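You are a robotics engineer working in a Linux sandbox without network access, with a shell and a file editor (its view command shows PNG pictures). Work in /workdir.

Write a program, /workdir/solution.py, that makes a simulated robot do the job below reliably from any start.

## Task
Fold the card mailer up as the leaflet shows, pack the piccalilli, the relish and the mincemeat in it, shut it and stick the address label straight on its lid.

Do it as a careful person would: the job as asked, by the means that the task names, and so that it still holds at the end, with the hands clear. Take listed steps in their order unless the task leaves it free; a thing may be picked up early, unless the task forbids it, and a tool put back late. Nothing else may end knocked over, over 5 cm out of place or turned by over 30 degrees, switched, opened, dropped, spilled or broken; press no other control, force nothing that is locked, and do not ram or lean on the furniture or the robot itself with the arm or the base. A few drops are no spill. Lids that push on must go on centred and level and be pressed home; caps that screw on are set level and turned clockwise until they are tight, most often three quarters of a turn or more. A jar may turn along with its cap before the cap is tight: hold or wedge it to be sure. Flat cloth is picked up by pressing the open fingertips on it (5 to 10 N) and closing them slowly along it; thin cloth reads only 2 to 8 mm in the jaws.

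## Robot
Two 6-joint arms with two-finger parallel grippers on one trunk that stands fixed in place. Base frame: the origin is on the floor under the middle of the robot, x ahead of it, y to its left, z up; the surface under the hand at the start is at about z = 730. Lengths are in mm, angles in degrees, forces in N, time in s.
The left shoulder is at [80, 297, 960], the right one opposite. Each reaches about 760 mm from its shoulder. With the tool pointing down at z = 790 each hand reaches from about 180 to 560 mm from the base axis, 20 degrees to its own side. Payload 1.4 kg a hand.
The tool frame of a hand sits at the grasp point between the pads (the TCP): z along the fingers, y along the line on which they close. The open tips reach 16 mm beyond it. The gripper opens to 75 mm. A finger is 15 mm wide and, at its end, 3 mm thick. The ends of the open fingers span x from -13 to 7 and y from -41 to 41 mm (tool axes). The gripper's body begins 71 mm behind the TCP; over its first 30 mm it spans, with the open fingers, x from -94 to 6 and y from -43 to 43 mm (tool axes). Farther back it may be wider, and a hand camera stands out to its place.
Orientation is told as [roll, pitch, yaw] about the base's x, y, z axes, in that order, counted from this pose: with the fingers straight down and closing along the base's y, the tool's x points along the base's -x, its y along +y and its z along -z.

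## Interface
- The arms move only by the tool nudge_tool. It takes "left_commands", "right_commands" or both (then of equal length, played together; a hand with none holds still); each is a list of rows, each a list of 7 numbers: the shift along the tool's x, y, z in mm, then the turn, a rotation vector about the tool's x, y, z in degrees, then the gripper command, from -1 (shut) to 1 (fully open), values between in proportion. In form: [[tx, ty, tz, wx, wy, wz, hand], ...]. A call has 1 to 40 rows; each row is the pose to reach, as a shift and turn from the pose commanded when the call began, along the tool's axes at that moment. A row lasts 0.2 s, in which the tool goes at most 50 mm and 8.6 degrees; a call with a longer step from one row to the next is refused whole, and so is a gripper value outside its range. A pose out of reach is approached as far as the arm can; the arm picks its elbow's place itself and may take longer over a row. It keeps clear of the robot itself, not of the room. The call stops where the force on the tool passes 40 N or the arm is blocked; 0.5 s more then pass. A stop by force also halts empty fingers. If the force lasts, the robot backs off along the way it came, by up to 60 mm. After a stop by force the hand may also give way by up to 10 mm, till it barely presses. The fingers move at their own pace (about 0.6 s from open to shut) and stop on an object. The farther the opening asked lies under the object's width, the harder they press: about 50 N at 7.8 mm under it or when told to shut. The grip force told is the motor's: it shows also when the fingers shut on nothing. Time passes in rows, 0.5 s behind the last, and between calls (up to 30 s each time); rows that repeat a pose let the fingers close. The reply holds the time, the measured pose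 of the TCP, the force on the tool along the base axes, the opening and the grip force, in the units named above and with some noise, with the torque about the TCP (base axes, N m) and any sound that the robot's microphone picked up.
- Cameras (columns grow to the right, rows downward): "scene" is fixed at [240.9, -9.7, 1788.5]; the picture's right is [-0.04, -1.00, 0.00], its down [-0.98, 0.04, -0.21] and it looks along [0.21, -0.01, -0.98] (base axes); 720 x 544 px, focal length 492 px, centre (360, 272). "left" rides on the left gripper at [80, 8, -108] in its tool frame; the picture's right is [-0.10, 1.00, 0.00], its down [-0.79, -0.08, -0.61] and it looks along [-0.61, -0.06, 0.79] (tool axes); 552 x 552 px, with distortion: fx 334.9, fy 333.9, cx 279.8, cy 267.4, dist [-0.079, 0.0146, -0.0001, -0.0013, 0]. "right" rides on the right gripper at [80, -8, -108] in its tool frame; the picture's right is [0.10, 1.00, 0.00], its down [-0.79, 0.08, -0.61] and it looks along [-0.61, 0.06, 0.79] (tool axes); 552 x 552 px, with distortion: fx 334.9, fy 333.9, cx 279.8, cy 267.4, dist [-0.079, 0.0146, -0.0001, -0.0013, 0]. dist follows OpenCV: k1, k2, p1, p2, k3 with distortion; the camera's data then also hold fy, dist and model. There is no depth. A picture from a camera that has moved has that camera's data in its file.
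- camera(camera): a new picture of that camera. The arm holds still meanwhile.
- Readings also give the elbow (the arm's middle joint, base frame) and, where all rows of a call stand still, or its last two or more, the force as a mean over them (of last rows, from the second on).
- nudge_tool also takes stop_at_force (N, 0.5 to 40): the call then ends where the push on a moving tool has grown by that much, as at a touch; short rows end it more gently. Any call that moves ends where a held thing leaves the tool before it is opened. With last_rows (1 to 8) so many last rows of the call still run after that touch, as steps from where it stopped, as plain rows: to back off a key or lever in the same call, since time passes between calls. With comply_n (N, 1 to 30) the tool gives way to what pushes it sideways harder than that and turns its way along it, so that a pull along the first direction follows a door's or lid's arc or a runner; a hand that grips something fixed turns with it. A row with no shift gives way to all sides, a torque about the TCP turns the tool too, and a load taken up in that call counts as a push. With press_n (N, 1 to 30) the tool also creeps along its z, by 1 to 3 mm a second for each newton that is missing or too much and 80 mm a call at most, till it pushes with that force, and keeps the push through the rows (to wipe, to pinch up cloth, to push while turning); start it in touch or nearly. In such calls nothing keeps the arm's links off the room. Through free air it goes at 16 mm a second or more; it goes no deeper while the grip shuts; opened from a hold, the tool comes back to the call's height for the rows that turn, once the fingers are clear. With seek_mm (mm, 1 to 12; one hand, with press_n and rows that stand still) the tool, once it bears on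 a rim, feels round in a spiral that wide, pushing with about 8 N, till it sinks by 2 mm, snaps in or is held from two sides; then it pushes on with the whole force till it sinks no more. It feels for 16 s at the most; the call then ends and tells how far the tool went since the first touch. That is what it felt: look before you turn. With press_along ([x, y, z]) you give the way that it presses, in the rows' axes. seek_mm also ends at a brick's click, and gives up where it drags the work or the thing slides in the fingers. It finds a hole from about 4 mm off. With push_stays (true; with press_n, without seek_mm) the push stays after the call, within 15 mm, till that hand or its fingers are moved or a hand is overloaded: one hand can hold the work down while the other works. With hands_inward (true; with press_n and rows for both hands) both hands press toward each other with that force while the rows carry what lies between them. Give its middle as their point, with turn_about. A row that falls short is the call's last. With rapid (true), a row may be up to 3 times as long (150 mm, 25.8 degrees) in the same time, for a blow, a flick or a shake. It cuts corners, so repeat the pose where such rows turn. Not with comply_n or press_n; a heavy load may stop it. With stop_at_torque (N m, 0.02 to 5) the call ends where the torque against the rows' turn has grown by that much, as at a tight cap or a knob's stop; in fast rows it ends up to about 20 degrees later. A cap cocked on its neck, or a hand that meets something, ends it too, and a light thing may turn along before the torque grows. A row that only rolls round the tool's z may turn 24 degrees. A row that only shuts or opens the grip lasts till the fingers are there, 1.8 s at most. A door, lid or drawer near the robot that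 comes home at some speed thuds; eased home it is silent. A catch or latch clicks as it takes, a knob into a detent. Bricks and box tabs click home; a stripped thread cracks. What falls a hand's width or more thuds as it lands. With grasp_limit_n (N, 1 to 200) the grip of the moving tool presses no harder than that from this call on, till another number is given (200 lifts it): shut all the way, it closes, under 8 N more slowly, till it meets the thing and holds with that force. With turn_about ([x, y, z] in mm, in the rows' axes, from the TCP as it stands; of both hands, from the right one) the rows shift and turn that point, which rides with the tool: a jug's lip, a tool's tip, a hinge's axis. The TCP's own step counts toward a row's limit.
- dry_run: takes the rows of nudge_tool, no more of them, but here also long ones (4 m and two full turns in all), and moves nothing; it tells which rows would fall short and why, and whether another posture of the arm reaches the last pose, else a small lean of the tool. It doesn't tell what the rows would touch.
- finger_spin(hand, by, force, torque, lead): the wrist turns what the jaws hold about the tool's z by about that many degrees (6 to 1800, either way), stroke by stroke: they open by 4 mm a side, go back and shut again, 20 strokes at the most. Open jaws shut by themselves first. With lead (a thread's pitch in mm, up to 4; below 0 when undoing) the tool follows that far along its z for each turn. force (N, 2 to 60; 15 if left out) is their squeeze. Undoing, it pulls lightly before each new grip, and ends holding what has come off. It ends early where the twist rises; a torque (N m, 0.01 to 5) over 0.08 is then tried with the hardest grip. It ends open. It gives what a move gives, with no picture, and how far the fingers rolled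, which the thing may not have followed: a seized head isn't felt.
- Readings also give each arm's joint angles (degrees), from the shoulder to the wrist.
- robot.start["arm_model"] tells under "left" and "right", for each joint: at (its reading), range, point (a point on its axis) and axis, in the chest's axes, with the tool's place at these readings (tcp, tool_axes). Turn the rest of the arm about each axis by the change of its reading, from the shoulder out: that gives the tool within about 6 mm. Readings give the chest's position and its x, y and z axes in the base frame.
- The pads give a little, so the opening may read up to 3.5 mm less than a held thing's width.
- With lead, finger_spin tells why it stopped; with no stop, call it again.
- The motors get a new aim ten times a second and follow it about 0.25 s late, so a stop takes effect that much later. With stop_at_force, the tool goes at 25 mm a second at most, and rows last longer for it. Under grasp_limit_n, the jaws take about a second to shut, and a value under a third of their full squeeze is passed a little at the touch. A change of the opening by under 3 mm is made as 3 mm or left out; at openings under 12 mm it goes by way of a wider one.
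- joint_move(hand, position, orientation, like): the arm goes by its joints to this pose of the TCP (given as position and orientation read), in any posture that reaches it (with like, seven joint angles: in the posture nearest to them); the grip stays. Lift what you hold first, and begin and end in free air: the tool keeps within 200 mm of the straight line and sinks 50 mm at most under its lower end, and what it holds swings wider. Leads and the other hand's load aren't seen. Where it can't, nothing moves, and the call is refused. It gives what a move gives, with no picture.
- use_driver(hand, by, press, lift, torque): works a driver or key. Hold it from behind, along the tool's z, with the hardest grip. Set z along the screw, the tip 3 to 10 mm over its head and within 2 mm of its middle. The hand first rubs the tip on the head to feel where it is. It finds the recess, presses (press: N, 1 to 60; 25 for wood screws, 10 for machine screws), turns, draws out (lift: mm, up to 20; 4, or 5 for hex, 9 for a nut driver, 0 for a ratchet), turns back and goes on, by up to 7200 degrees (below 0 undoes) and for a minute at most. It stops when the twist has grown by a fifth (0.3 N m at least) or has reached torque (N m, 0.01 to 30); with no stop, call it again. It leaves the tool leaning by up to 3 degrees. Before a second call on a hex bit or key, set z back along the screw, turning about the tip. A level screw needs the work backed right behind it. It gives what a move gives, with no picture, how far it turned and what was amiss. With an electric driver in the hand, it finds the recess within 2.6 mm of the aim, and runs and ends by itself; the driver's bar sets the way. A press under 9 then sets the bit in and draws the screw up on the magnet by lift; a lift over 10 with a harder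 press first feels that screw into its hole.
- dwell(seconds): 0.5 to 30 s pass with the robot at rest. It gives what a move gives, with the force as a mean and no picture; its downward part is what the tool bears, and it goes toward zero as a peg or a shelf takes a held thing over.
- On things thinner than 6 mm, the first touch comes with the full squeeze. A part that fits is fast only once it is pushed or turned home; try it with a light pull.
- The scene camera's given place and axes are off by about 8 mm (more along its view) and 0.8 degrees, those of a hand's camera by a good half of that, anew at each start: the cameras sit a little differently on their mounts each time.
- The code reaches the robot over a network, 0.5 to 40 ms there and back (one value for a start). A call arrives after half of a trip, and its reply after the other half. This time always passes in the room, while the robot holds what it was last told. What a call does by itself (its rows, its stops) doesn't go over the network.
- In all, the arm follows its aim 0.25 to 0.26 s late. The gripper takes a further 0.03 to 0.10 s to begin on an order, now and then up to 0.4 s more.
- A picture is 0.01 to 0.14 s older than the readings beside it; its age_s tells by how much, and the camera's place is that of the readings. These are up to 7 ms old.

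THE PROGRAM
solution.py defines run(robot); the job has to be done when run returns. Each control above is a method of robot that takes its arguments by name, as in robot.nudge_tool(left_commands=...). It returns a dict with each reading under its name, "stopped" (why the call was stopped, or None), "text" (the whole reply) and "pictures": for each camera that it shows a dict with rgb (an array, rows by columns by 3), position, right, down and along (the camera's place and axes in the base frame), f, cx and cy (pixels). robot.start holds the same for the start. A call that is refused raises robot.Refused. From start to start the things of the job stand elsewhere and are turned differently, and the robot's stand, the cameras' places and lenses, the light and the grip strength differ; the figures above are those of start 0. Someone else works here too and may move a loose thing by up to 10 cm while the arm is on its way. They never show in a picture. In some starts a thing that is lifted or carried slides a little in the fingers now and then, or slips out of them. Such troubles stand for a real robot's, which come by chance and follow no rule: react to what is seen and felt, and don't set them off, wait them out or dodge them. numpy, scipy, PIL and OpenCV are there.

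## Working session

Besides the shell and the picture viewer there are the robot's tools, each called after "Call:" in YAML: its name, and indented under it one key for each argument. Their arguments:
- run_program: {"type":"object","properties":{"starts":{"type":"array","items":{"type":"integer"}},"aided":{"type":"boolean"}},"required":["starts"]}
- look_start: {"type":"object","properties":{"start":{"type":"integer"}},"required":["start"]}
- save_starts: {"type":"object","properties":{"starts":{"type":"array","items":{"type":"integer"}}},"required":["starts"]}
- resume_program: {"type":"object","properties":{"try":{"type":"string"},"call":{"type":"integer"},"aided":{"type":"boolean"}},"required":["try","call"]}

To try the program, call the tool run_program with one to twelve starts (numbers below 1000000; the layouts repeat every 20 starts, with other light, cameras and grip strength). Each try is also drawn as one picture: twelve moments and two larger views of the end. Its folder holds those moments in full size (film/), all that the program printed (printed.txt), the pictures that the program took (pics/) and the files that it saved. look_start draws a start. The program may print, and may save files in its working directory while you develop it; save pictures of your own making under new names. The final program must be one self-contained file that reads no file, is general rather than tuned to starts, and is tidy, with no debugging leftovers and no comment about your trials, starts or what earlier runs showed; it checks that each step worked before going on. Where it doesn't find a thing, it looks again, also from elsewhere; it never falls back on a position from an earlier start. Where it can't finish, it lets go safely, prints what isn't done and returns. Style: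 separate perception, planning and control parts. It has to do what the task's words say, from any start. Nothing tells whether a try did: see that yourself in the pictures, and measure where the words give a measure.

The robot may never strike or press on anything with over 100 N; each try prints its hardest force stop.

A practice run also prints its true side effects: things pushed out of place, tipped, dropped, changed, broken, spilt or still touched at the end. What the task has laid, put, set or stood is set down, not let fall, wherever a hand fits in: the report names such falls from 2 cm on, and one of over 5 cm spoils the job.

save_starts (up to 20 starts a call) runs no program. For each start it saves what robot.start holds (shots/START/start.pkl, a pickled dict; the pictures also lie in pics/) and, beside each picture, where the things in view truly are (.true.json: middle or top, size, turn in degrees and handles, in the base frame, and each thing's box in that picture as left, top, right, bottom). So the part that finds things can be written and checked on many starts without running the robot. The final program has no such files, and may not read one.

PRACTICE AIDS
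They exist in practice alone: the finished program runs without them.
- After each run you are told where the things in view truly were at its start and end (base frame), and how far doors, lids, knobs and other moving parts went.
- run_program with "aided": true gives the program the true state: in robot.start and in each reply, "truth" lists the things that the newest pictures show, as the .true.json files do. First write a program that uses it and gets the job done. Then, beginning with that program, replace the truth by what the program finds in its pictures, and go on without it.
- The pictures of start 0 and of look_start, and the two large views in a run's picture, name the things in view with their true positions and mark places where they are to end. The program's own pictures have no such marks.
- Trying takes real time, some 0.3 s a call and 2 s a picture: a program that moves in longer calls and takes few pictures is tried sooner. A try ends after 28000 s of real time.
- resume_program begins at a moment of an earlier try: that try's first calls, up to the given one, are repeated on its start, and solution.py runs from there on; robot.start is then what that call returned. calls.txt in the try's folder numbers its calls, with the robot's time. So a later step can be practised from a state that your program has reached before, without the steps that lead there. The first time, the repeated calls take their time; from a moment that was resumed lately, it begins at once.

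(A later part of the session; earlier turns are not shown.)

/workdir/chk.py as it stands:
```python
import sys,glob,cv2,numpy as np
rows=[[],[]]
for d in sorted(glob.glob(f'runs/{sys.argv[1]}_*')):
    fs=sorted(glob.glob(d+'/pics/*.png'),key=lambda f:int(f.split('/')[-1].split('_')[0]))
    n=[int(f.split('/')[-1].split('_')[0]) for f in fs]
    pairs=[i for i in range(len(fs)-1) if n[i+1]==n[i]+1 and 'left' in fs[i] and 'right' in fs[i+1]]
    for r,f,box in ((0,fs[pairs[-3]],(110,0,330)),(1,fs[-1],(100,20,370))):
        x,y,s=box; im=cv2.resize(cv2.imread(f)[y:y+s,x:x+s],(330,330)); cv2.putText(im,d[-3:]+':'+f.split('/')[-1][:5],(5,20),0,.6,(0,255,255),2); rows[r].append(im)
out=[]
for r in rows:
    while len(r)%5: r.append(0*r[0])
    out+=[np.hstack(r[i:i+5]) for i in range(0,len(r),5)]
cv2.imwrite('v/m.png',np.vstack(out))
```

View /workdir/v/m.png

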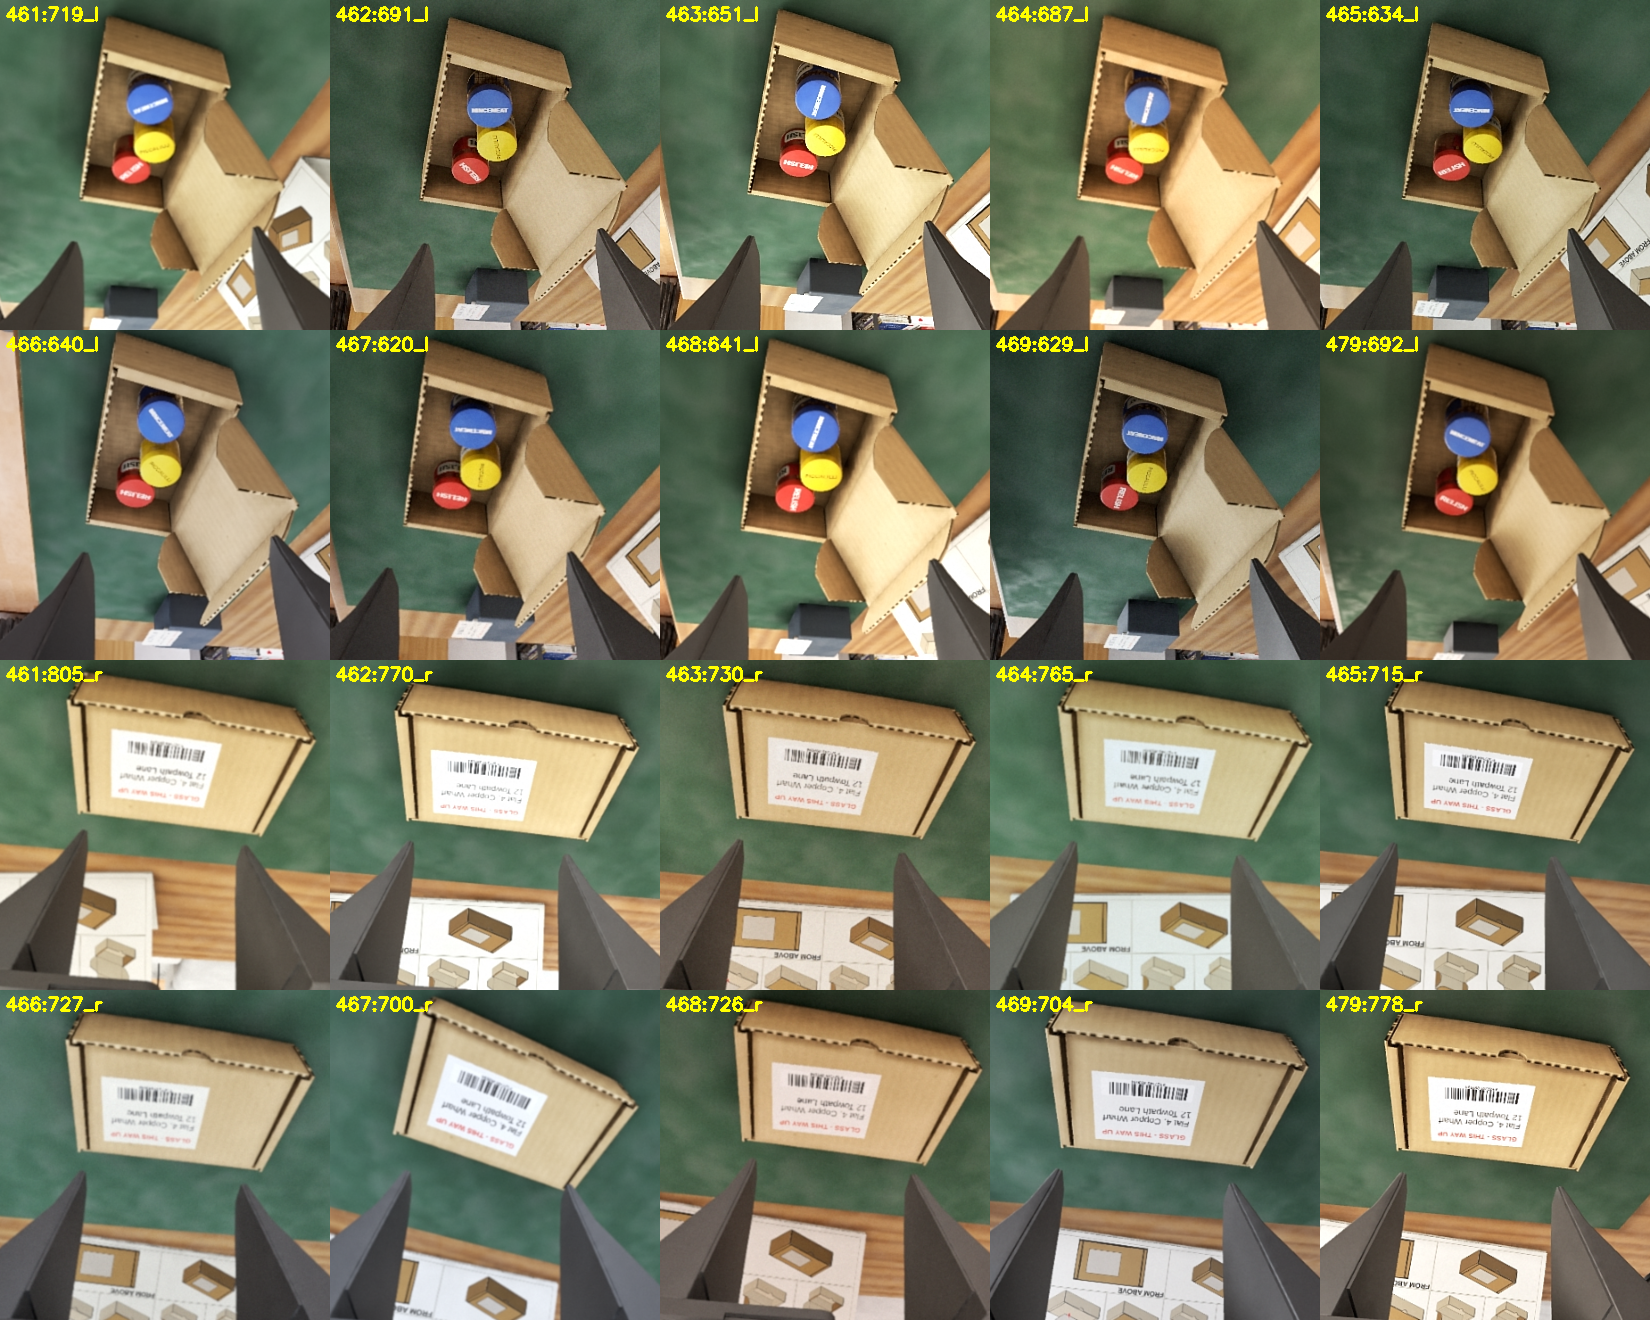

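Call:
run_program:
  starts: [470,471,472,473,474,475,476,477,478,480]

```text
start 470: the program ran to its end; ended at 1808 s after 875 calls; force stops 1, the hardest at 42 N; side effects: none; picture: runs/136_start470/film.png
truly, at the start (base frame, mm): card mailer middle [391.0, -155.0, 740.0], turned -91.0 degrees; piccalilli middle [318.0, 29.0, 758.0], turned -95.0 degrees; card mailer inside top [395.0, -155.0, 742.0], turned -91.0 degrees; relish middle [359.0, 141.0, 758.0], turned 171.0 degrees; mincemeat middle [625.0, 185.0, 758.0], turned -104.0 degrees; address label middle [499.0, -492.0, 814.0], turned -91.0 degrees; card mailer right front ear middle [312.0, -263.0, 740.0], turned to -0.0 degrees (shut 90.0, open 0.0); card mailer front wall middle [313.0, -153.0, 740.0], turned to 0.0 degrees (shut 90.0, open 0.0); card mailer right outer wall middle [388.0, -272.0, 740.0], turned to 0.0 degrees (shut 90.0, open 0.0); card mailer right wall top middle [387.0, -302.0, 740.0], turned to -0.0 degrees (shut 90.0, open 0.0); card mailer right inner wall middle [387.0, -331.0, 740.0], turned to -0.0 degrees (shut 90.0, open 0.0); card mailer right back ear middle [465.0, -266.0, 740.0], turned to 0.0 degrees (shut 90.0, open 0.0); parcel project board middle [458.0, -156.0, 734.0], turned -91.0 degrees; card mailer back wall middle [469.0, -157.0, 740.0], turned to -0.0 degrees (shut 90.0, open 0.0); card mailer left front ear middle [316.0, -44.0, 740.0], turned to -0.0 degrees (shut 90.0, open 0.0); card mailer left inner wall middle [395.0, 21.0, 740.0], turned to -0.0 degrees (shut 90.0, open 0.0)
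truly, at the end (base frame, mm): card mailer middle [377.0, -1.0, 740.0], turned -89.0 degrees; card mailer inside top [381.0, -1.0, 742.0], turned -89.0 degrees; mincemeat middle [625.0, 184.0, 758.0], turned -104.0 degrees; address label middle [499.0, -493.0, 814.0], turned -91.0 degrees; label feeder middle [551.0, -494.0, 776.0], turned -91.0 degrees
truly, parts that move: card mailer right front ear turns from 90 (shut) to 0 (open) degrees: -0 at the start, -0.4 to 164.8 on the way, 95.5 at the end; card mailer front wall turns from 90 (shut) to 0 (open) degrees: 0 at the start, 0 to 134.3 on the way, 91 at the end; card mailer right outer wall turns from 90 (shut) to 0 (open) degrees: 0 at the start, -0.1 to 48.4 on the way, 7.9 at the end; card mailer right wall top turns from 90 (shut) to 0 (open) degrees: -0 at the start, -0 to 157.3 on the way, 120.2 at the end; card mailer right inner wall turns from 90 (shut) to 0 (open) degrees: -0 at the start, -0 to 74.7 on the way, 58.8 at the end; card mailer right back ear turns from 90 (shut) to 0 (open) degrees: 0 at the start, -33.4 to 159.4 on the way, 95.2 at the end; card mailer back wall turns from 90 (shut) to 0 (open) degrees: -0 at the start, -0 to 150.3 on the way, 88.9 at the end; card mailer left front ear turns from 90 (shut) to 0 (open) degrees: -0 at the start, -0.4 to 158.8 on the way, 89.4 at the end
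Not done: fold the right wall; pack the piccalilli; pack the relish; pack the mincemeat; fold the left wing; fold the right wing; fold the tuck flap; shut the lid; stick the label on.

start 471: the program ran to its end; ended at 1527 s after 680 calls; force stops 0; side effects: none; picture: runs/136_start471/film.png
truly, at the start (base frame, mm): card mailer middle [402.0, -32.0, 740.0], turned -91.0 degrees; piccalilli middle [368.0, 295.0, 758.0], turned 176.0 degrees; card mailer inside top [406.0, -32.0, 742.0], turned -91.0 degrees; relish middle [497.0, 307.0, 758.0], turned -91.0 degrees; mincemeat middle [634.0, 323.0, 758.0], turned -16.0 degrees; address label middle [514.0, -368.0, 814.0], turned -91.0 degrees; card mailer left inner wall middle [404.0, 145.0, 740.0], turned to -0.0 degrees (shut 90.0, open 0.0); card mailer left wall top middle [403.0, 116.0, 740.0], turned to -0.0 degrees (shut 90.0, open 0.0); card mailer left front ear middle [326.0, 79.0, 740.0], turned to -0.0 degrees (shut 90.0, open 0.0); card mailer left outer wall middle [403.0, 86.0, 740.0], turned to 0.0 degrees (shut 90.0, open 0.0); card mailer left back ear middle [479.0, 77.0, 740.0], turned to 0.0 degrees (shut 90.0, open 0.0); card mailer front wall middle [324.0, -31.0, 740.0], turned to 0.0 degrees (shut 90.0, open 0.0); card mailer left lid wing middle [558.0, 65.0, 740.0], turned to 0.0 degrees (shut 90.0, open 0.0); parcel project board middle [469.0, -32.0, 734.0], turned -91.0 degrees; card mailer back wall middle [480.0, -33.0, 740.0], turned to -0.0 degrees (shut 90.0, open 0.0); card mailer right inner wall middle [400.0, -208.0, 740.0], turned to -0.0 degrees (shut 90.0, open 0.0)
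truly, at the end (base frame, mm): address label middle [382.0, 5.0, 793.0], turned -89.0 degrees; label feeder middle [567.0, -369.0, 776.0], turned -90.0 degrees; card mailer left wall top middle [381.0, 119.0, 794.0], turned to 90.3 degrees (shut 90.0, open 0.0); card mailer left outer wall middle [381.0, 122.0, 767.0], turned to 89.5 degrees (shut 90.0, open 0.0)
truly, parts that move: card mailer left inner wall turns from 90 (shut) to 0 (open) degrees: -0 at the start, -0 to 108.5 on the way, 88.9 at the end; card mailer left wall top turns from 90 (shut) to 0 (open) degrees: -0 at the start, -0.3 to 99.3 on the way, 90.3 at the end; card mailer left front ear turns from 90 (shut) to 0 (open) degrees: -0 at the start, -0.6 to 163.1 on the way, 89.4 at the end; card mailer left outer wall turns from 90 (shut) to 0 (open) degrees: 0 at the start, -1.8 to 90.5 on the way, 89.5 at the end; card mailer left back ear turns from 90 (shut) to 0 (open) degrees: 0 at the start, -44.3 to 155.8 on the way, 89.4 at the end; card mailer front wall turns from 90 (shut) to 0 (open) degrees: 0 at the start, 0 to 134.5 on the way, 89.3 at the end; card mailer left lid wing turns from 90 (shut) to 0 (open) degrees: 0 at the start, -0.2 to 158 on the way, 90.8 at the end; card mailer back wall turns from 90 (shut) to 0 (open) degrees: -0 at the start, -0.2 to 153.2 on the way, 91.2 at the end
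Could not pack the relish: the relish is no longer where it was.
The mailer is folded, packed, shut and labelled.

start 472: the program ran to its end; ended at 1603 s after 740 calls; force stops 1, the hardest at 127 N; side effects: none; picture: runs/136_start472/film.png
truly, at the start (base frame, mm): card mailer middle [445.0, -100.0, 740.0], turned -90.0 degrees; piccalilli middle [369.0, 154.0, 758.0], turned 127.0 degrees; card mailer inside top [449.0, -100.0, 742.0], turned -90.0 degrees; relish middle [446.0, 166.0, 758.0], turned -111.0 degrees; address label middle [561.0, -435.0, 814.0], turned -90.0 degrees; card mailer right front ear middle [368.0, -210.0, 740.0], turned to -0.0 degrees (shut 90.0, open 0.0); card mailer front wall middle [367.0, -100.0, 740.0], turned to 0.0 degrees (shut 90.0, open 0.0); card mailer right outer wall middle [445.0, -218.0, 740.0], turned to 0.0 degrees (shut 90.0, open 0.0); card mailer right wall top middle [445.0, -247.0, 740.0], turned to -0.0 degrees (shut 90.0, open 0.0); card mailer right inner wall middle [445.0, -276.0, 740.0], turned to -0.0 degrees (shut 90.0, open 0.0); card mailer right back ear middle [522.0, -210.0, 740.0], turned to 0.0 degrees (shut 90.0, open 0.0); parcel project board middle [512.0, -100.0, 734.0], turned -90.0 degrees; card mailer left front ear middle [368.0, 10.0, 740.0], turned to -0.0 degrees (shut 90.0, open 0.0); card mailer back wall middle [523.0, -100.0, 740.0], turned to -0.0 degrees (shut 90.0, open 0.0); card mailer left outer wall middle [445.0, 17.0, 740.0], turned to 0.0 degrees (shut 90.0, open 0.0); card mailer left wall top middle [445.0, 47.0, 740.0], turned to -0.0 degrees (shut 90.0, open 0.0)
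truly, at the end (base frame, mm): address label middle [385.0, 15.0, 793.0], turned -88.0 degrees; label feeder middle [613.0, -436.0, 776.0], turned -90.0 degrees; card mailer left wall top middle [385.0, 127.0, 793.0], turned to 91.7 degrees (shut 90.0, open 0.0); card mailer left outer wall middle [385.0, 131.0, 767.0], turned to 89.5 degrees (shut 90.0, open 0.0); card mailer left inner wall middle [385.0, 123.0, 768.0], turned to 87.5 degrees (shut 90.0, open 0.0); card mailer left lid wing middle [386.0, 118.0, 772.0], turned to 92.1 degrees (shut 90.0, open 0.0)
truly, parts that move: card mailer right front ear turns from 90 (shut) to 0 (open) degrees: -0 at the start, -2.7 to 161.8 on the way, 89.4 at the end; card mailer front wall turns from 90 (shut) to 0 (open) degrees: 0 at the start, 0 to 135.8 on the way, 89.3 at the end; card mailer right outer wall turns from 90 (shut) to 0 (open) degrees: 0 at the start, 0 to 90.5 on the way, 89.5 at the end; card mailer right wall top turns from 90 (shut) to 0 (open) degrees: -0 at the start, -0 to 98.1 on the way, 82.9 at the end; card mailer right inner wall turns from 90 (shut) to 0 (open) degrees: -0 at the start, -0 to 110.4 on the way, 96.2 at the end; card mailer right back ear turns from 90 (shut) to 0 (open) degrees: 0 at the start, -33.5 to 154.5 on the way, 89.4 at the end; card mailer left front ear turns from 90 (shut) to 0 (open) degrees: -0 at the start, -2.7 to 164.3 on the way, 89.4 at the end; card mailer back wall turns from 90 (shut) to 0 (open) degrees: -0 at the start, -0.1 to 150.4 on the way, 91.2 at the end
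Could not move the piccalilli aside: the piccalilli is no longer where it was.
The mailer is folded, packed, shut and labelled.

start 473: the program ran to its end; ended at 1430 s after 644 calls; force stops 0; side effects: none; picture: runs/136_start473/film.png
truly, at the start (base frame, mm): card mailer middle [344.0, -69.0, 740.0], turned -91.0 degrees; piccalilli middle [273.0, 247.0, 758.0], turned 4.0 degrees; card mailer inside top [348.0, -69.0, 742.0], turned -91.0 degrees; relish middle [334.0, 321.0, 758.0], turned -52.0 degrees; mincemeat middle [577.0, 270.0, 758.0], turned 14.0 degrees; address label middle [455.0, -406.0, 814.0], turned -91.0 degrees; card mailer front wall middle [266.0, -68.0, 740.0], turned to 0.0 degrees (shut 90.0, open 0.0); card mailer right front ear middle [266.0, -178.0, 740.0], turned to -0.0 degrees (shut 90.0, open 0.0); card mailer left front ear middle [269.0, 42.0, 740.0], turned to -0.0 degrees (shut 90.0, open 0.0); card mailer right outer wall middle [342.0, -187.0, 740.0], turned to 0.0 degrees (shut 90.0, open 0.0); card mailer left outer wall middle [346.0, 48.0, 740.0], turned to 0.0 degrees (shut 90.0, open 0.0); parcel project board middle [411.0, -70.0, 734.0], turned -91.0 degrees; card mailer back wall middle [422.0, -71.0, 740.0], turned to -0.0 degrees (shut 90.0, open 0.0); card mailer right wall top middle [342.0, -217.0, 740.0], turned to -0.0 degrees (shut 90.0, open 0.0); card mailer left wall top middle [346.0, 78.0, 740.0], turned to -0.0 degrees (shut 90.0, open 0.0); card mailer left inner wall middle [347.0, 107.0, 740.0], turned to -0.0 degrees (shut 90.0, open 0.0)
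truly, at the end (base frame, mm): address label middle [387.0, 18.0, 793.0], turned -89.0 degrees; label feeder middle [508.0, -408.0, 776.0], turned -90.0 degrees; card mailer left wall top middle [385.0, 127.0, 794.0], turned to 82.0 degrees (shut 90.0, open 0.0); card mailer left outer wall middle [385.0, 131.0, 767.0], turned to 89.5 degrees (shut 90.0, open 0.0); card mailer left inner wall middle [384.0, 124.0, 769.0], turned to 97.1 degrees (shut 90.0, open 0.0); card mailer left lid wing middle [385.0, 118.0, 772.0], turned to 93.8 degrees (shut 90.0, open 0.0)
truly, parts that move: card mailer front wall turns from 90 (shut) to 0 (open) degrees: 0 at the start, 0 to 136.2 on the way, 89.3 at the end; card mailer right front ear turns from 90 (shut) to 0 (open) degrees: -0 at the start, -3.4 to 166.2 on the way, 89.4 at the end; card mailer left front ear turns from 90 (shut) to 0 (open) degrees: -0 at the start, -3.4 to 157.5 on the way, 89.4 at the end; card mailer right outer wall turns from 90 (shut) to 0 (open) degrees: 0 at the start, 0 to 90.6 on the way, 89.5 at the end; card mailer left outer wall turns from 90 (shut) to 0 (open) degrees: 0 at the start, -0.9 to 90.5 on the way, 89.5 at the end; card mailer back wall turns from 90 (shut) to 0 (open) degrees: -0 at the start, -0 to 150.9 on the way, 91.2 at the end; card mailer right wall top turns from 90 (shut) to 0 (open) degrees: -0 at the start, -0 to 99 on the way, 87.3 at the end; card mailer left wall top turns from 90 (shut) to 0 (open) degrees: -0 at the start, -0.3 to 99.4 on the way, 82 at the end
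The mailer is folded, packed, shut and labelled.

start 474: the program ran to its end; ended at 1527 s after 707 calls; force stops 0; side effects: none; picture: runs/136_start474/film.png
truly, at the start (base frame, mm): card mailer middle [351.0, -105.0, 740.0], turned -89.0 degrees; piccalilli middle [290.0, 232.0, 758.0], turned 161.0 degrees; card mailer inside top [355.0, -105.0, 742.0], turned -89.0 degrees; relish middle [438.0, 340.0, 755.0], turned -14.0 degrees; mincemeat middle [599.0, 225.0, 758.0], turned -38.0 degrees; address label middle [472.0, -438.0, 814.0], turned -89.0 degrees; card mailer right outer wall middle [353.0, -222.0, 740.0], turned to 0.0 degrees (shut 90.0, open 0.0); card mailer right wall top middle [354.0, -252.0, 740.0], turned to -0.0 degrees (shut 90.0, open 0.0); card mailer right front ear middle [276.0, -216.0, 740.0], turned to -0.0 degrees (shut 90.0, open 0.0); card mailer right back ear middle [430.0, -213.0, 740.0], turned to 0.0 degrees (shut 90.0, open 0.0); card mailer right inner wall middle [354.0, -281.0, 740.0], turned to -0.0 degrees (shut 90.0, open 0.0); card mailer front wall middle [274.0, -106.0, 740.0], turned to 0.0 degrees (shut 90.0, open 0.0); card mailer back wall middle [430.0, -103.0, 740.0], turned to -0.0 degrees (shut 90.0, open 0.0); parcel project board middle [418.0, -104.0, 734.0], turned -89.0 degrees; card mailer right lid wing middle [508.0, -201.0, 740.0], turned to 0.0 degrees (shut 90.0, open 0.0); card mailer lid middle [506.0, -102.0, 740.0], turned to -0.0 degrees (shut 90.0, open 0.0)
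truly, at the end (base frame, mm): address label middle [379.0, 17.0, 793.0], turned -93.0 degrees; label feeder middle [525.0, -437.0, 776.0], turned -89.0 degrees; card mailer left wall top middle [382.0, 128.0, 794.0], turned to 90.0 degrees (shut 90.0, open 0.0); card mailer left outer wall middle [382.0, 132.0, 767.0], turned to 89.5 degrees (shut 90.0, open 0.0); card mailer left lid wing middle [382.0, 119.0, 772.0], turned to 92.7 degrees (shut 90.0, open 0.0)
truly, parts that move: card mailer right outer wall turns from 90 (shut) to 0 (open) degrees: 0 at the start, 0 to 90.5 on the way, 89.5 at the end; card mailer right wall top turns from 90 (shut) to 0 (open) degrees: -0 at the start, -0 to 96.9 on the way, 87 at the end; card mailer right front ear turns from 90 (shut) to 0 (open) degrees: -0 at the start, -4.1 to 151.7 on the way, 89.4 at the end; card mailer right back ear turns from 90 (shut) to 0 (open) degrees: 0 at the start, -32.7 to 157.1 on the way, 89.4 at the end; card mailer right inner wall turns from 90 (shut) to 0 (open) degrees: -0 at the start, -0 to 109.3 on the way, 92.2 at the end; card mailer front wall turns from 90 (shut) to 0 (open) degrees: 0 at the start, 0 to 136.6 on the way, 89.3 at the end; card mailer back wall turns from 90 (shut) to 0 (open) degrees: -0 at the start, -0 to 150.1 on the way, 91.2 at the end; card mailer right lid wing turns from 90 (shut) to 0 (open) degrees: 0 at the start, 0 to 160.3 on the way, 92.6 at the end
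The mailer is folded, packed, shut and labelled.

start 475: the program ran to its end; ended at 1447 s after 656 calls; force stops 0; side effects: none; picture: runs/136_start475/film.png
truly, at the start (base frame, mm): card mailer middle [401.0, 22.0, 740.0], turned -91.0 degrees; piccalilli middle [306.0, 264.0, 758.0], turned 97.0 degrees; card mailer inside top [405.0, 22.0, 742.0], turned -91.0 degrees; relish middle [340.0, 346.0, 758.0], turned 78.0 degrees; mincemeat middle [582.0, 310.0, 758.0], turned -76.0 degrees; address label middle [513.0, -314.0, 814.0], turned -91.0 degrees; card mailer left inner wall middle [404.0, 199.0, 740.0], turned to -0.0 degrees (shut 90.0, open 0.0); card mailer left wall top middle [403.0, 170.0, 740.0], turned to -0.0 degrees (shut 90.0, open 0.0); card mailer left front ear middle [326.0, 133.0, 740.0], turned to -0.0 degrees (shut 90.0, open 0.0); card mailer left outer wall middle [403.0, 140.0, 740.0], turned to 0.0 degrees (shut 90.0, open 0.0); card mailer left back ear middle [479.0, 131.0, 740.0], turned to 0.0 degrees (shut 90.0, open 0.0); card mailer front wall middle [323.0, 23.0, 740.0], turned to 0.0 degrees (shut 90.0, open 0.0); parcel project board middle [468.0, 22.0, 734.0], turned -91.0 degrees; card mailer back wall middle [479.0, 21.0, 740.0], turned to -0.0 degrees (shut 90.0, open 0.0); card mailer left lid wing middle [558.0, 119.0, 740.0], turned to 0.0 degrees (shut 90.0, open 0.0); card mailer lid middle [556.0, 20.0, 740.0], turned to -0.0 degrees (shut 90.0, open 0.0)
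truly, at the end (base frame, mm): address label middle [383.0, 19.0, 793.0], turned -90.0 degrees; label feeder middle [565.0, -315.0, 776.0], turned -90.0 degrees; card mailer left wall top middle [384.0, 128.0, 793.0], turned to 90.8 degrees (shut 90.0, open 0.0); card mailer left outer wall middle [384.0, 131.0, 767.0], turned to 89.5 degrees (shut 90.0, open 0.0); card mailer left lid wing middle [384.0, 119.0, 772.0], turned to 92.8 degrees (shut 90.0, open 0.0)
truly, parts that move: card mailer left inner wall turns from 90 (shut) to 0 (open) degrees: -0 at the start, -0 to 111.3 on the way, 88.4 at the end; card mailer left wall top turns from 90 (shut) to 0 (open) degrees: -0 at the start, -0.3 to 99.4 on the way, 90.8 at the end; card mailer left front ear turns from 90 (shut) to 0 (open) degrees: -0 at the start, -3.2 to 162.3 on the way, 89.5 at the end; card mailer left outer wall turns from 90 (shut) to 0 (open) degrees: 0 at the start, -3 to 90.5 on the way, 89.5 at the end; card mailer left back ear turns from 90 (shut) to 0 (open) degrees: 0 at the start, -50 to 157.1 on the way, 89.4 at the end; card mailer front wall turns from 90 (shut) to 0 (open) degrees: 0 at the start, 0 to 136.1 on the way, 89.3 at the end; card mailer back wall turns from 90 (shut) to 0 (open) degrees: -0 at the start, -0 to 155 on the way, 91.2 at the end; card mailer left lid wing turns from 90 (shut) to 0 (open) degrees: 0 at the start, -0.1 to 159.6 on the way, 92.8 at the end
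The mailer is folded, packed, shut and labelled.

start 476: the program ran to its end; ended at 1480 s after 668 calls; force stops 0; side effects: none; picture: runs/136_start476/film.png
truly, at the start (base frame, mm): card mailer middle [285.0, -53.0, 740.0], turned -90.0 degrees; piccalilli middle [245.0, 297.0, 758.0], turned 142.0 degrees; card mailer inside top [289.0, -53.0, 742.0], turned -90.0 degrees; relish middle [209.0, 186.0, 758.0], turned 102.0 degrees; mincemeat middle [515.0, 282.0, 758.0], turned 1.0 degrees; address label middle [399.0, -389.0, 814.0], turned -90.0 degrees; card mailer right outer wall middle [285.0, -171.0, 740.0], turned to 0.0 degrees (shut 90.0, open 0.0); card mailer right back ear middle [361.0, -164.0, 740.0], turned to 0.0 degrees (shut 90.0, open 0.0); card mailer right wall top middle [284.0, -201.0, 740.0], turned to -0.0 degrees (shut 90.0, open 0.0); card mailer back wall middle [364.0, -54.0, 740.0], turned to -0.0 degrees (shut 90.0, open 0.0); parcel project board middle [352.0, -54.0, 734.0], turned -90.0 degrees; card mailer right inner wall middle [284.0, -230.0, 740.0], turned to -0.0 degrees (shut 90.0, open 0.0); card mailer right front ear middle [208.0, -163.0, 740.0], turned to -0.0 degrees (shut 90.0, open 0.0); card mailer right lid wing middle [440.0, -153.0, 740.0], turned to 0.0 degrees (shut 90.0, open 0.0); card mailer front wall middle [208.0, -53.0, 740.0], turned to 0.0 degrees (shut 90.0, open 0.0); card mailer left inner wall middle [287.0, 123.0, 740.0], turned to -0.0 degrees (shut 90.0, open 0.0)
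truly, at the end (base frame, mm): address label middle [380.0, 15.0, 793.0], turned -91.0 degrees; label feeder middle [451.0, -390.0, 776.0], turned -90.0 degrees; card mailer left wall top middle [386.0, 125.0, 794.0], turned to 89.7 degrees (shut 90.0, open 0.0); card mailer left outer wall middle [386.0, 129.0, 767.0], turned to 89.5 degrees (shut 90.0, open 0.0); card mailer left lid wing middle [386.0, 116.0, 772.0], turned to 91.9 degrees (shut 90.0, open 0.0)
truly, parts that move: card mailer right outer wall turns from 90 (shut) to 0 (open) degrees: 0 at the start, 0 to 90.5 on the way, 89.5 at the end; card mailer right back ear turns from 90 (shut) to 0 (open) degrees: 0 at the start, -30.3 to 159.3 on the way, 89.4 at the end; card mailer right wall top turns from 90 (shut) to 0 (open) degrees: -0 at the start, -0 to 98.1 on the way, 85.5 at the end; card mailer back wall turns from 90 (shut) to 0 (open) degrees: -0 at the start, -0 to 149.3 on the way, 91.2 at the end; card mailer right inner wall turns from 90 (shut) to 0 (open) degrees: -0 at the start, -0 to 104.2 on the way, 93.7 at the end; card mailer right front ear turns from 90 (shut) to 0 (open) degrees: -0 at the start, -3.1 to 159.3 on the way, 89.4 at the end; card mailer right lid wing turns from 90 (shut) to 0 (open) degrees: 0 at the start, -0.1 to 158.2 on the way, 90.8 at the end; card mailer front wall turns from 90 (shut) to 0 (open) degrees: 0 at the start, 0 to 136 on the way, 89.3 at the end
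The mailer is folded, packed, shut and labelled.

start 477: the program ran to its end; ended at 1544 s after 692 calls; force stops 0; side effects: none; picture: runs/136_start477/film.png
truly, at the start (base frame, mm): card mailer middle [386.0, 6.0, 740.0], turned -89.0 degrees; piccalilli middle [308.0, 261.0, 758.0], turned -16.0 degrees; card mailer inside top [390.0, 6.0, 742.0], turned -89.0 degrees; relish middle [486.0, 203.0, 758.0], turned 110.0 degrees; mincemeat middle [657.0, 334.0, 755.0], turned -104.0 degrees; address label middle [507.0, -327.0, 814.0], turned -89.0 degrees; card mailer left inner wall middle [383.0, 182.0, 740.0], turned to -0.0 degrees (shut 90.0, open 0.0); card mailer left wall top middle [384.0, 153.0, 740.0], turned to -0.0 degrees (shut 90.0, open 0.0); card mailer left outer wall middle [384.0, 123.0, 740.0], turned to 0.0 degrees (shut 90.0, open 0.0); card mailer left front ear middle [308.0, 114.0, 740.0], turned to -0.0 degrees (shut 90.0, open 0.0); card mailer left back ear middle [461.0, 117.0, 740.0], turned to 0.0 degrees (shut 90.0, open 0.0); card mailer left lid wing middle [540.0, 107.0, 740.0], turned to 0.0 degrees (shut 90.0, open 0.0); card mailer front wall middle [308.0, 5.0, 740.0], turned to 0.0 degrees (shut 90.0, open 0.0); card mailer back wall middle [464.0, 7.0, 740.0], turned to -0.0 degrees (shut 90.0, open 0.0); parcel project board middle [453.0, 7.0, 734.0], turned -89.0 degrees; card mailer lid middle [540.0, 8.0, 740.0], turned to -0.0 degrees (shut 90.0, open 0.0)
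truly, at the end (base frame, mm): address label middle [381.0, 13.0, 793.0], turned -92.0 degrees; label feeder middle [560.0, -327.0, 776.0], turned -89.0 degrees; card mailer left wall top middle [385.0, 126.0, 794.0], turned to 89.8 degrees (shut 90.0, open 0.0); card mailer left outer wall middle [385.0, 129.0, 767.0], turned to 89.5 degrees (shut 90.0, open 0.0); card mailer left lid wing middle [385.0, 116.0, 772.0], turned to 93.6 degrees (shut 90.0, open 0.0)
truly, parts that move: card mailer left inner wall turns from 90 (shut) to 0 (open) degrees: -0 at the start, -0 to 110.3 on the way, 89.4 at the end; card mailer left wall top turns from 90 (shut) to 0 (open) degrees: -0 at the start, -0.3 to 99.3 on the way, 89.8 at the end; card mailer left outer wall turns from 90 (shut) to 0 (open) degrees: 0 at the start, -0.5 to 90.5 on the way, 89.5 at the end; card mailer left front ear turns from 90 (shut) to 0 (open) degrees: -0 at the start, -1.6 to 160.7 on the way, 89.5 at the end; card mailer left back ear turns from 90 (shut) to 0 (open) degrees: 0 at the start, -32.5 to 154.5 on the way, 89.4 at the end; card mailer left lid wing turns from 90 (shut) to 0 (open) degrees: 0 at the start, -0.7 to 161.9 on the way, 93.6 at the end; card mailer front wall turns from 90 (shut) to 0 (open) degrees: 0 at the start, 0 to 135.1 on the way, 89.3 at the end; card mailer back wall turns from 90 (shut) to 0 (open) degrees: -0 at the start, -0.1 to 150 on the way, 91.2 at the end
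The mailer is folded, packed, shut and labelled.

start 478: the program ran to its end; ended at 1522 s after 696 calls; force stops 0; side effects: none; picture: runs/136_start478/film.png
truly, at the start (base frame, mm): card mailer middle [342.0, -103.0, 740.0], turned -91.0 degrees; piccalilli middle [247.0, 82.0, 758.0], turned -139.0 degrees; card mailer inside top [346.0, -103.0, 742.0], turned -91.0 degrees; relish middle [355.0, 170.0, 758.0], turned 42.0 degrees; mincemeat middle [577.0, 227.0, 758.0], turned 164.0 degrees; address label middle [454.0, -439.0, 814.0], turned -91.0 degrees; card mailer left front ear middle [266.0, 8.0, 740.0], turned to -0.0 degrees (shut 90.0, open 0.0); card mailer right outer wall middle [341.0, -220.0, 740.0], turned to 0.0 degrees (shut 90.0, open 0.0); card mailer left wall top middle [344.0, 45.0, 740.0], turned to -0.0 degrees (shut 90.0, open 0.0); card mailer left inner wall middle [344.0, 74.0, 740.0], turned to -0.0 degrees (shut 90.0, open 0.0); card mailer right back ear middle [417.0, -213.0, 740.0], turned to 0.0 degrees (shut 90.0, open 0.0); card mailer left outer wall middle [343.0, 15.0, 740.0], turned to 0.0 degrees (shut 90.0, open 0.0); card mailer back wall middle [420.0, -104.0, 740.0], turned to -0.0 degrees (shut 90.0, open 0.0); card mailer right wall top middle [340.0, -250.0, 740.0], turned to -0.0 degrees (shut 90.0, open 0.0); parcel project board middle [409.0, -104.0, 734.0], turned -91.0 degrees; card mailer right front ear middle [264.0, -212.0, 740.0], turned to -0.0 degrees (shut 90.0, open 0.0)
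truly, at the end (base frame, mm): address label middle [381.0, 19.0, 793.0], turned -92.0 degrees; label feeder middle [506.0, -440.0, 776.0], turned -90.0 degrees; card mailer left wall top middle [386.0, 124.0, 793.0], turned to 91.0 degrees (shut 90.0, open 0.0); card mailer left outer wall middle [386.0, 128.0, 767.0], turned to 89.5 degrees (shut 90.0, open 0.0)
truly, parts that move: card mailer left front ear turns from 90 (shut) to 0 (open) degrees: -0 at the start, -2.8 to 160.1 on the way, 89.4 at the end; card mailer right outer wall turns from 90 (shut) to 0 (open) degrees: 0 at the start, 0 to 90.5 on the way, 89.5 at the end; card mailer left wall top turns from 90 (shut) to 0 (open) degrees: -0 at the start, -0.4 to 99.4 on the way, 91 at the end; card mailer left inner wall turns from 90 (shut) to 0 (open) degrees: -0 at the start, -0 to 108.7 on the way, 88.2 at the end; card mailer right back ear turns from 90 (shut) to 0 (open) degrees: 0 at the start, -38.6 to 159.4 on the way, 89.4 at the end; card mailer left outer wall turns from 90 (shut) to 0 (open) degrees: 0 at the start, -1.7 to 90.5 on the way, 89.5 at the end; card mailer back wall turns from 90 (shut) to 0 (open) degrees: -0 at the start, -0 to 151.7 on the way, 91.2 at the end; card mailer right wall top turns from 90 (shut) to 0 (open) degrees: -0 at the start, -0 to 99 on the way, 90 at the end
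The mailer is folded, packed, shut and labelled.

start 480: the program ran to its end; ended at 1460 s after 671 calls; force stops 0; side effects: none; picture: runs/136_start480/film.png
truly, at the start (base frame, mm): card mailer middle [388.0, 18.0, 740.0], turned -90.0 degrees; piccalilli middle [343.0, 281.0, 758.0], turned -60.0 degrees; card mailer inside top [392.0, 18.0, 742.0], turned -90.0 degrees; relish middle [478.0, 359.0, 758.0], turned -90.0 degrees; mincemeat middle [662.0, 334.0, 755.0], turned 23.0 degrees; address label middle [506.0, -316.0, 814.0], turned -90.0 degrees; card mailer left inner wall middle [387.0, 195.0, 740.0], turned to -0.0 degrees (shut 90.0, open 0.0); card mailer left wall top middle [387.0, 166.0, 740.0], turned to -0.0 degrees (shut 90.0, open 0.0); card mailer left front ear middle [311.0, 127.0, 740.0], turned to -0.0 degrees (shut 90.0, open 0.0); card mailer left outer wall middle [388.0, 136.0, 740.0], turned to 0.0 degrees (shut 90.0, open 0.0); card mailer left back ear middle [464.0, 128.0, 740.0], turned to 0.0 degrees (shut 90.0, open 0.0); card mailer front wall middle [311.0, 18.0, 740.0], turned to 0.0 degrees (shut 90.0, open 0.0); label feeder middle [558.0, -316.0, 776.0], turned -90.0 degrees; card mailer right inner wall middle [389.0, -158.0, 740.0], turned to -0.0 degrees (shut 90.0, open 0.0); card mailer left lid wing middle [543.0, 118.0, 740.0], turned to 0.0 degrees (shut 90.0, open 0.0); parcel project board middle [455.0, 19.0, 734.0], turned -90.0 degrees
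truly, at the end (base frame, mm): address label middle [384.0, 17.0, 793.0], turned -91.0 degrees; label feeder middle [559.0, -316.0, 776.0], turned -89.0 degrees; card mailer left wall top middle [385.0, 127.0, 793.0], turned to 91.7 degrees (shut 90.0, open 0.0); card mailer left outer wall middle [385.0, 130.0, 767.0], turned to 89.5 degrees (shut 90.0, open 0.0); card mailer left lid wing middle [386.0, 117.0, 772.0], turned to 94.0 degrees (shut 90.0, open 0.0)
truly, parts that move: card mailer left inner wall turns from 90 (shut) to 0 (open) degrees: -0 at the start, -0 to 107.8 on the way, 87.5 at the end; card mailer left wall top turns from 90 (shut) to 0 (open) degrees: -0 at the start, -0.3 to 99.2 on the way, 91.7 at the end; card mailer left front ear turns from 90 (shut) to 0 (open) degrees: -0 at the start, -1.1 to 163.5 on the way, 89.4 at the end; card mailer left outer wall turns from 90 (shut) to 0 (open) degrees: 0 at the start, -1.7 to 90.5 on the way, 89.5 at the end; card mailer left back ear turns from 90 (shut) to 0 (open) degrees: 0 at the start, -45.9 to 159.7 on the way, 89.4 at the end; card mailer front wall turns from 90 (shut) to 0 (open) degrees: 0 at the start, 0 to 134.8 on the way, 89.3 at the end; card mailer right inner wall turns from 90 (shut) to 0 (open) degrees: -0 at the start, -0 to 109 on the way, 95.7 at the end; card mailer left lid wing turns from 90 (shut) to 0 (open) degrees: 0 at the start, -0.1 to 161.6 on the way, 94 at the end
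The mailer is folded, packed, shut and labelled.
```

```bash
cd /workdir && cmp solution.py v/solution_135.py && python chk.py 136
```

```text
(no output)
```

View /workdir/v/m.png

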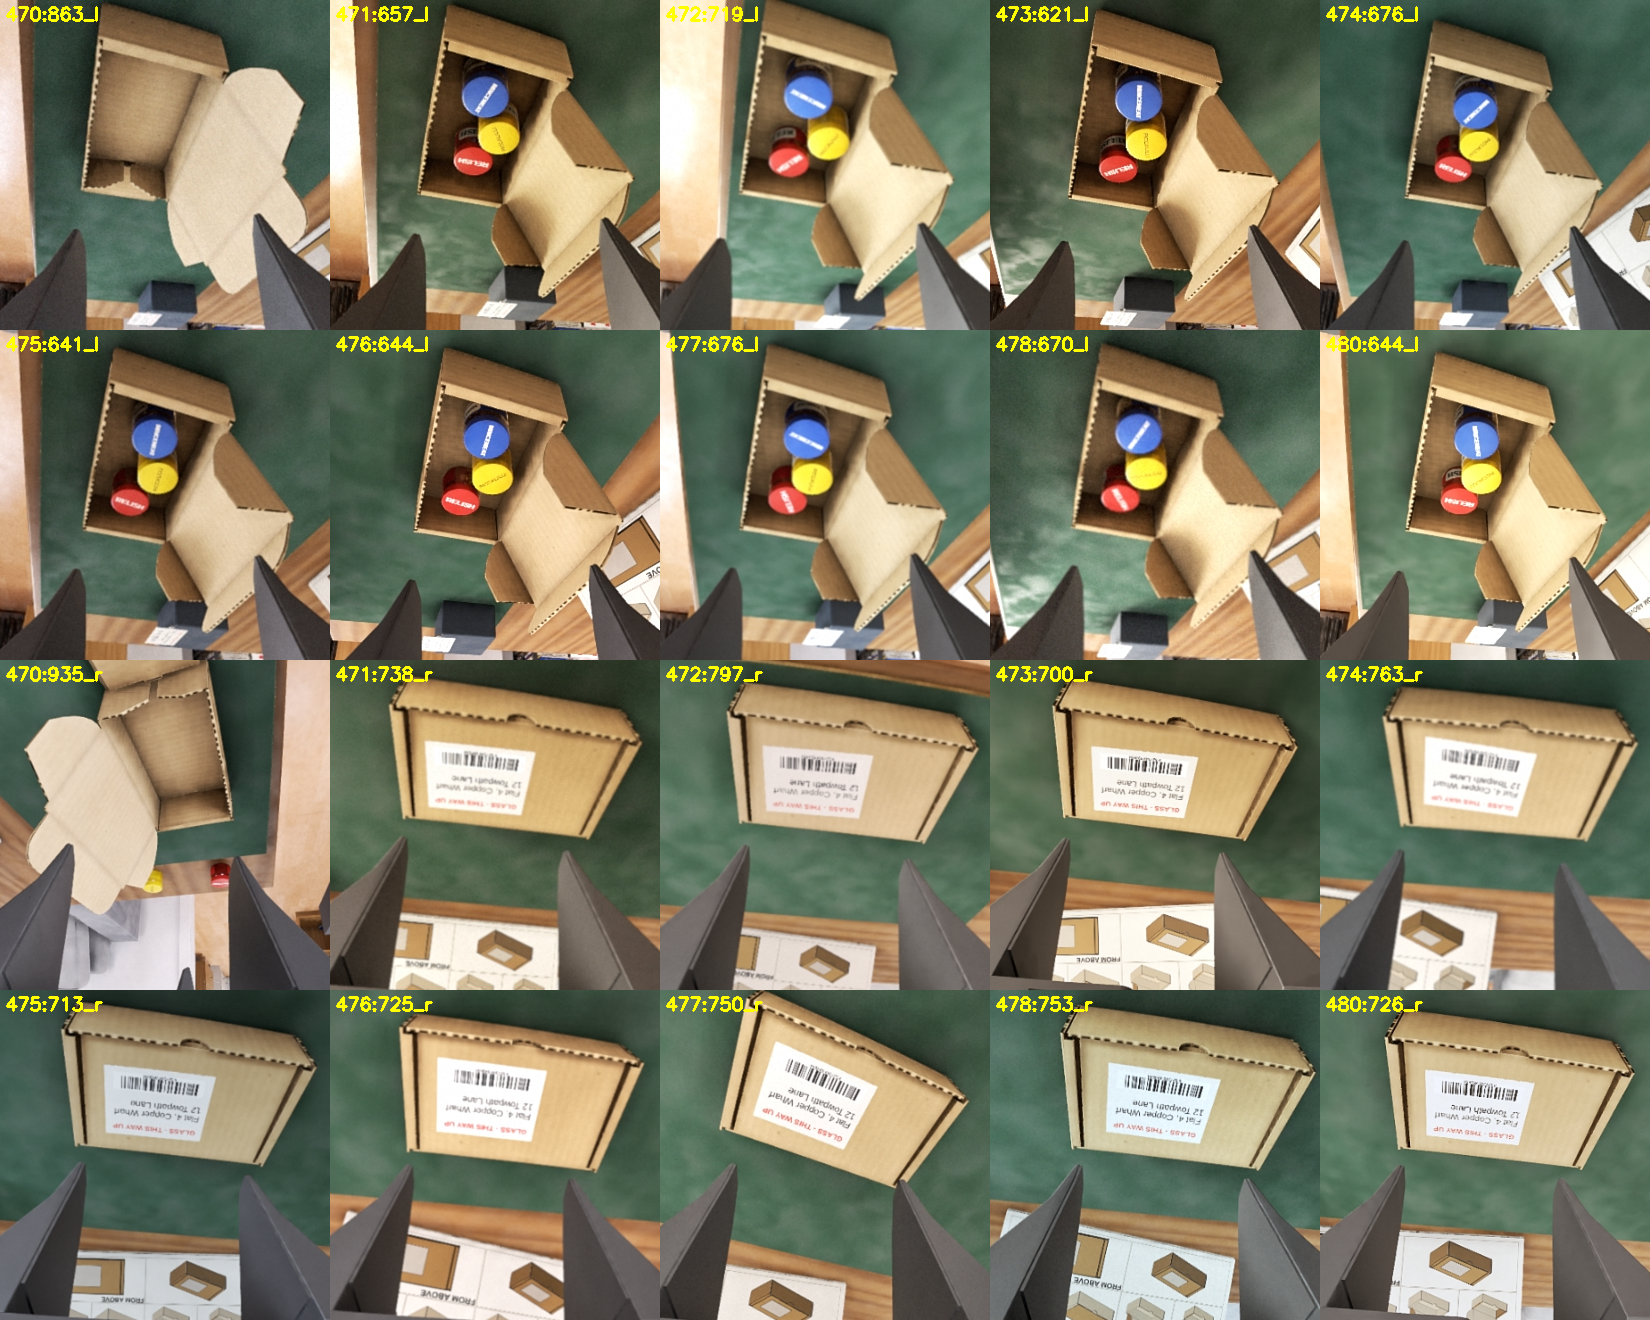

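```bash
cd /workdir; ls runs/136_start472; wc -l runs/136_start472/calls.txt; cat runs/136_start472/printed.txt; grep -n -i "joint_move\|stop" runs/136_start472/calls.txt | head -40; head -5 runs/136_start472/calls.txt
```

```text
calls.txt
film
film.png
pics
printed.txt
solution.py
740 runs/136_start472/calls.txt
Could not move the piccalilli aside: the piccalilli is no longer where it was.
The mailer is folded, packed, shut and labelled.
381:381 892.7 s joint_move
383:383 894.6 s joint_move
487:487 1087.8 s joint_move
491:491 1093.5 s joint_move
685:685 1464.3 s joint_move
687:687 1466.4 s joint_move
1 4.2 s nudge_tool
2 4.3 s camera
3 11.8 s nudge_tool
4 11.8 s camera
5 14.8 s nudge_tool
```

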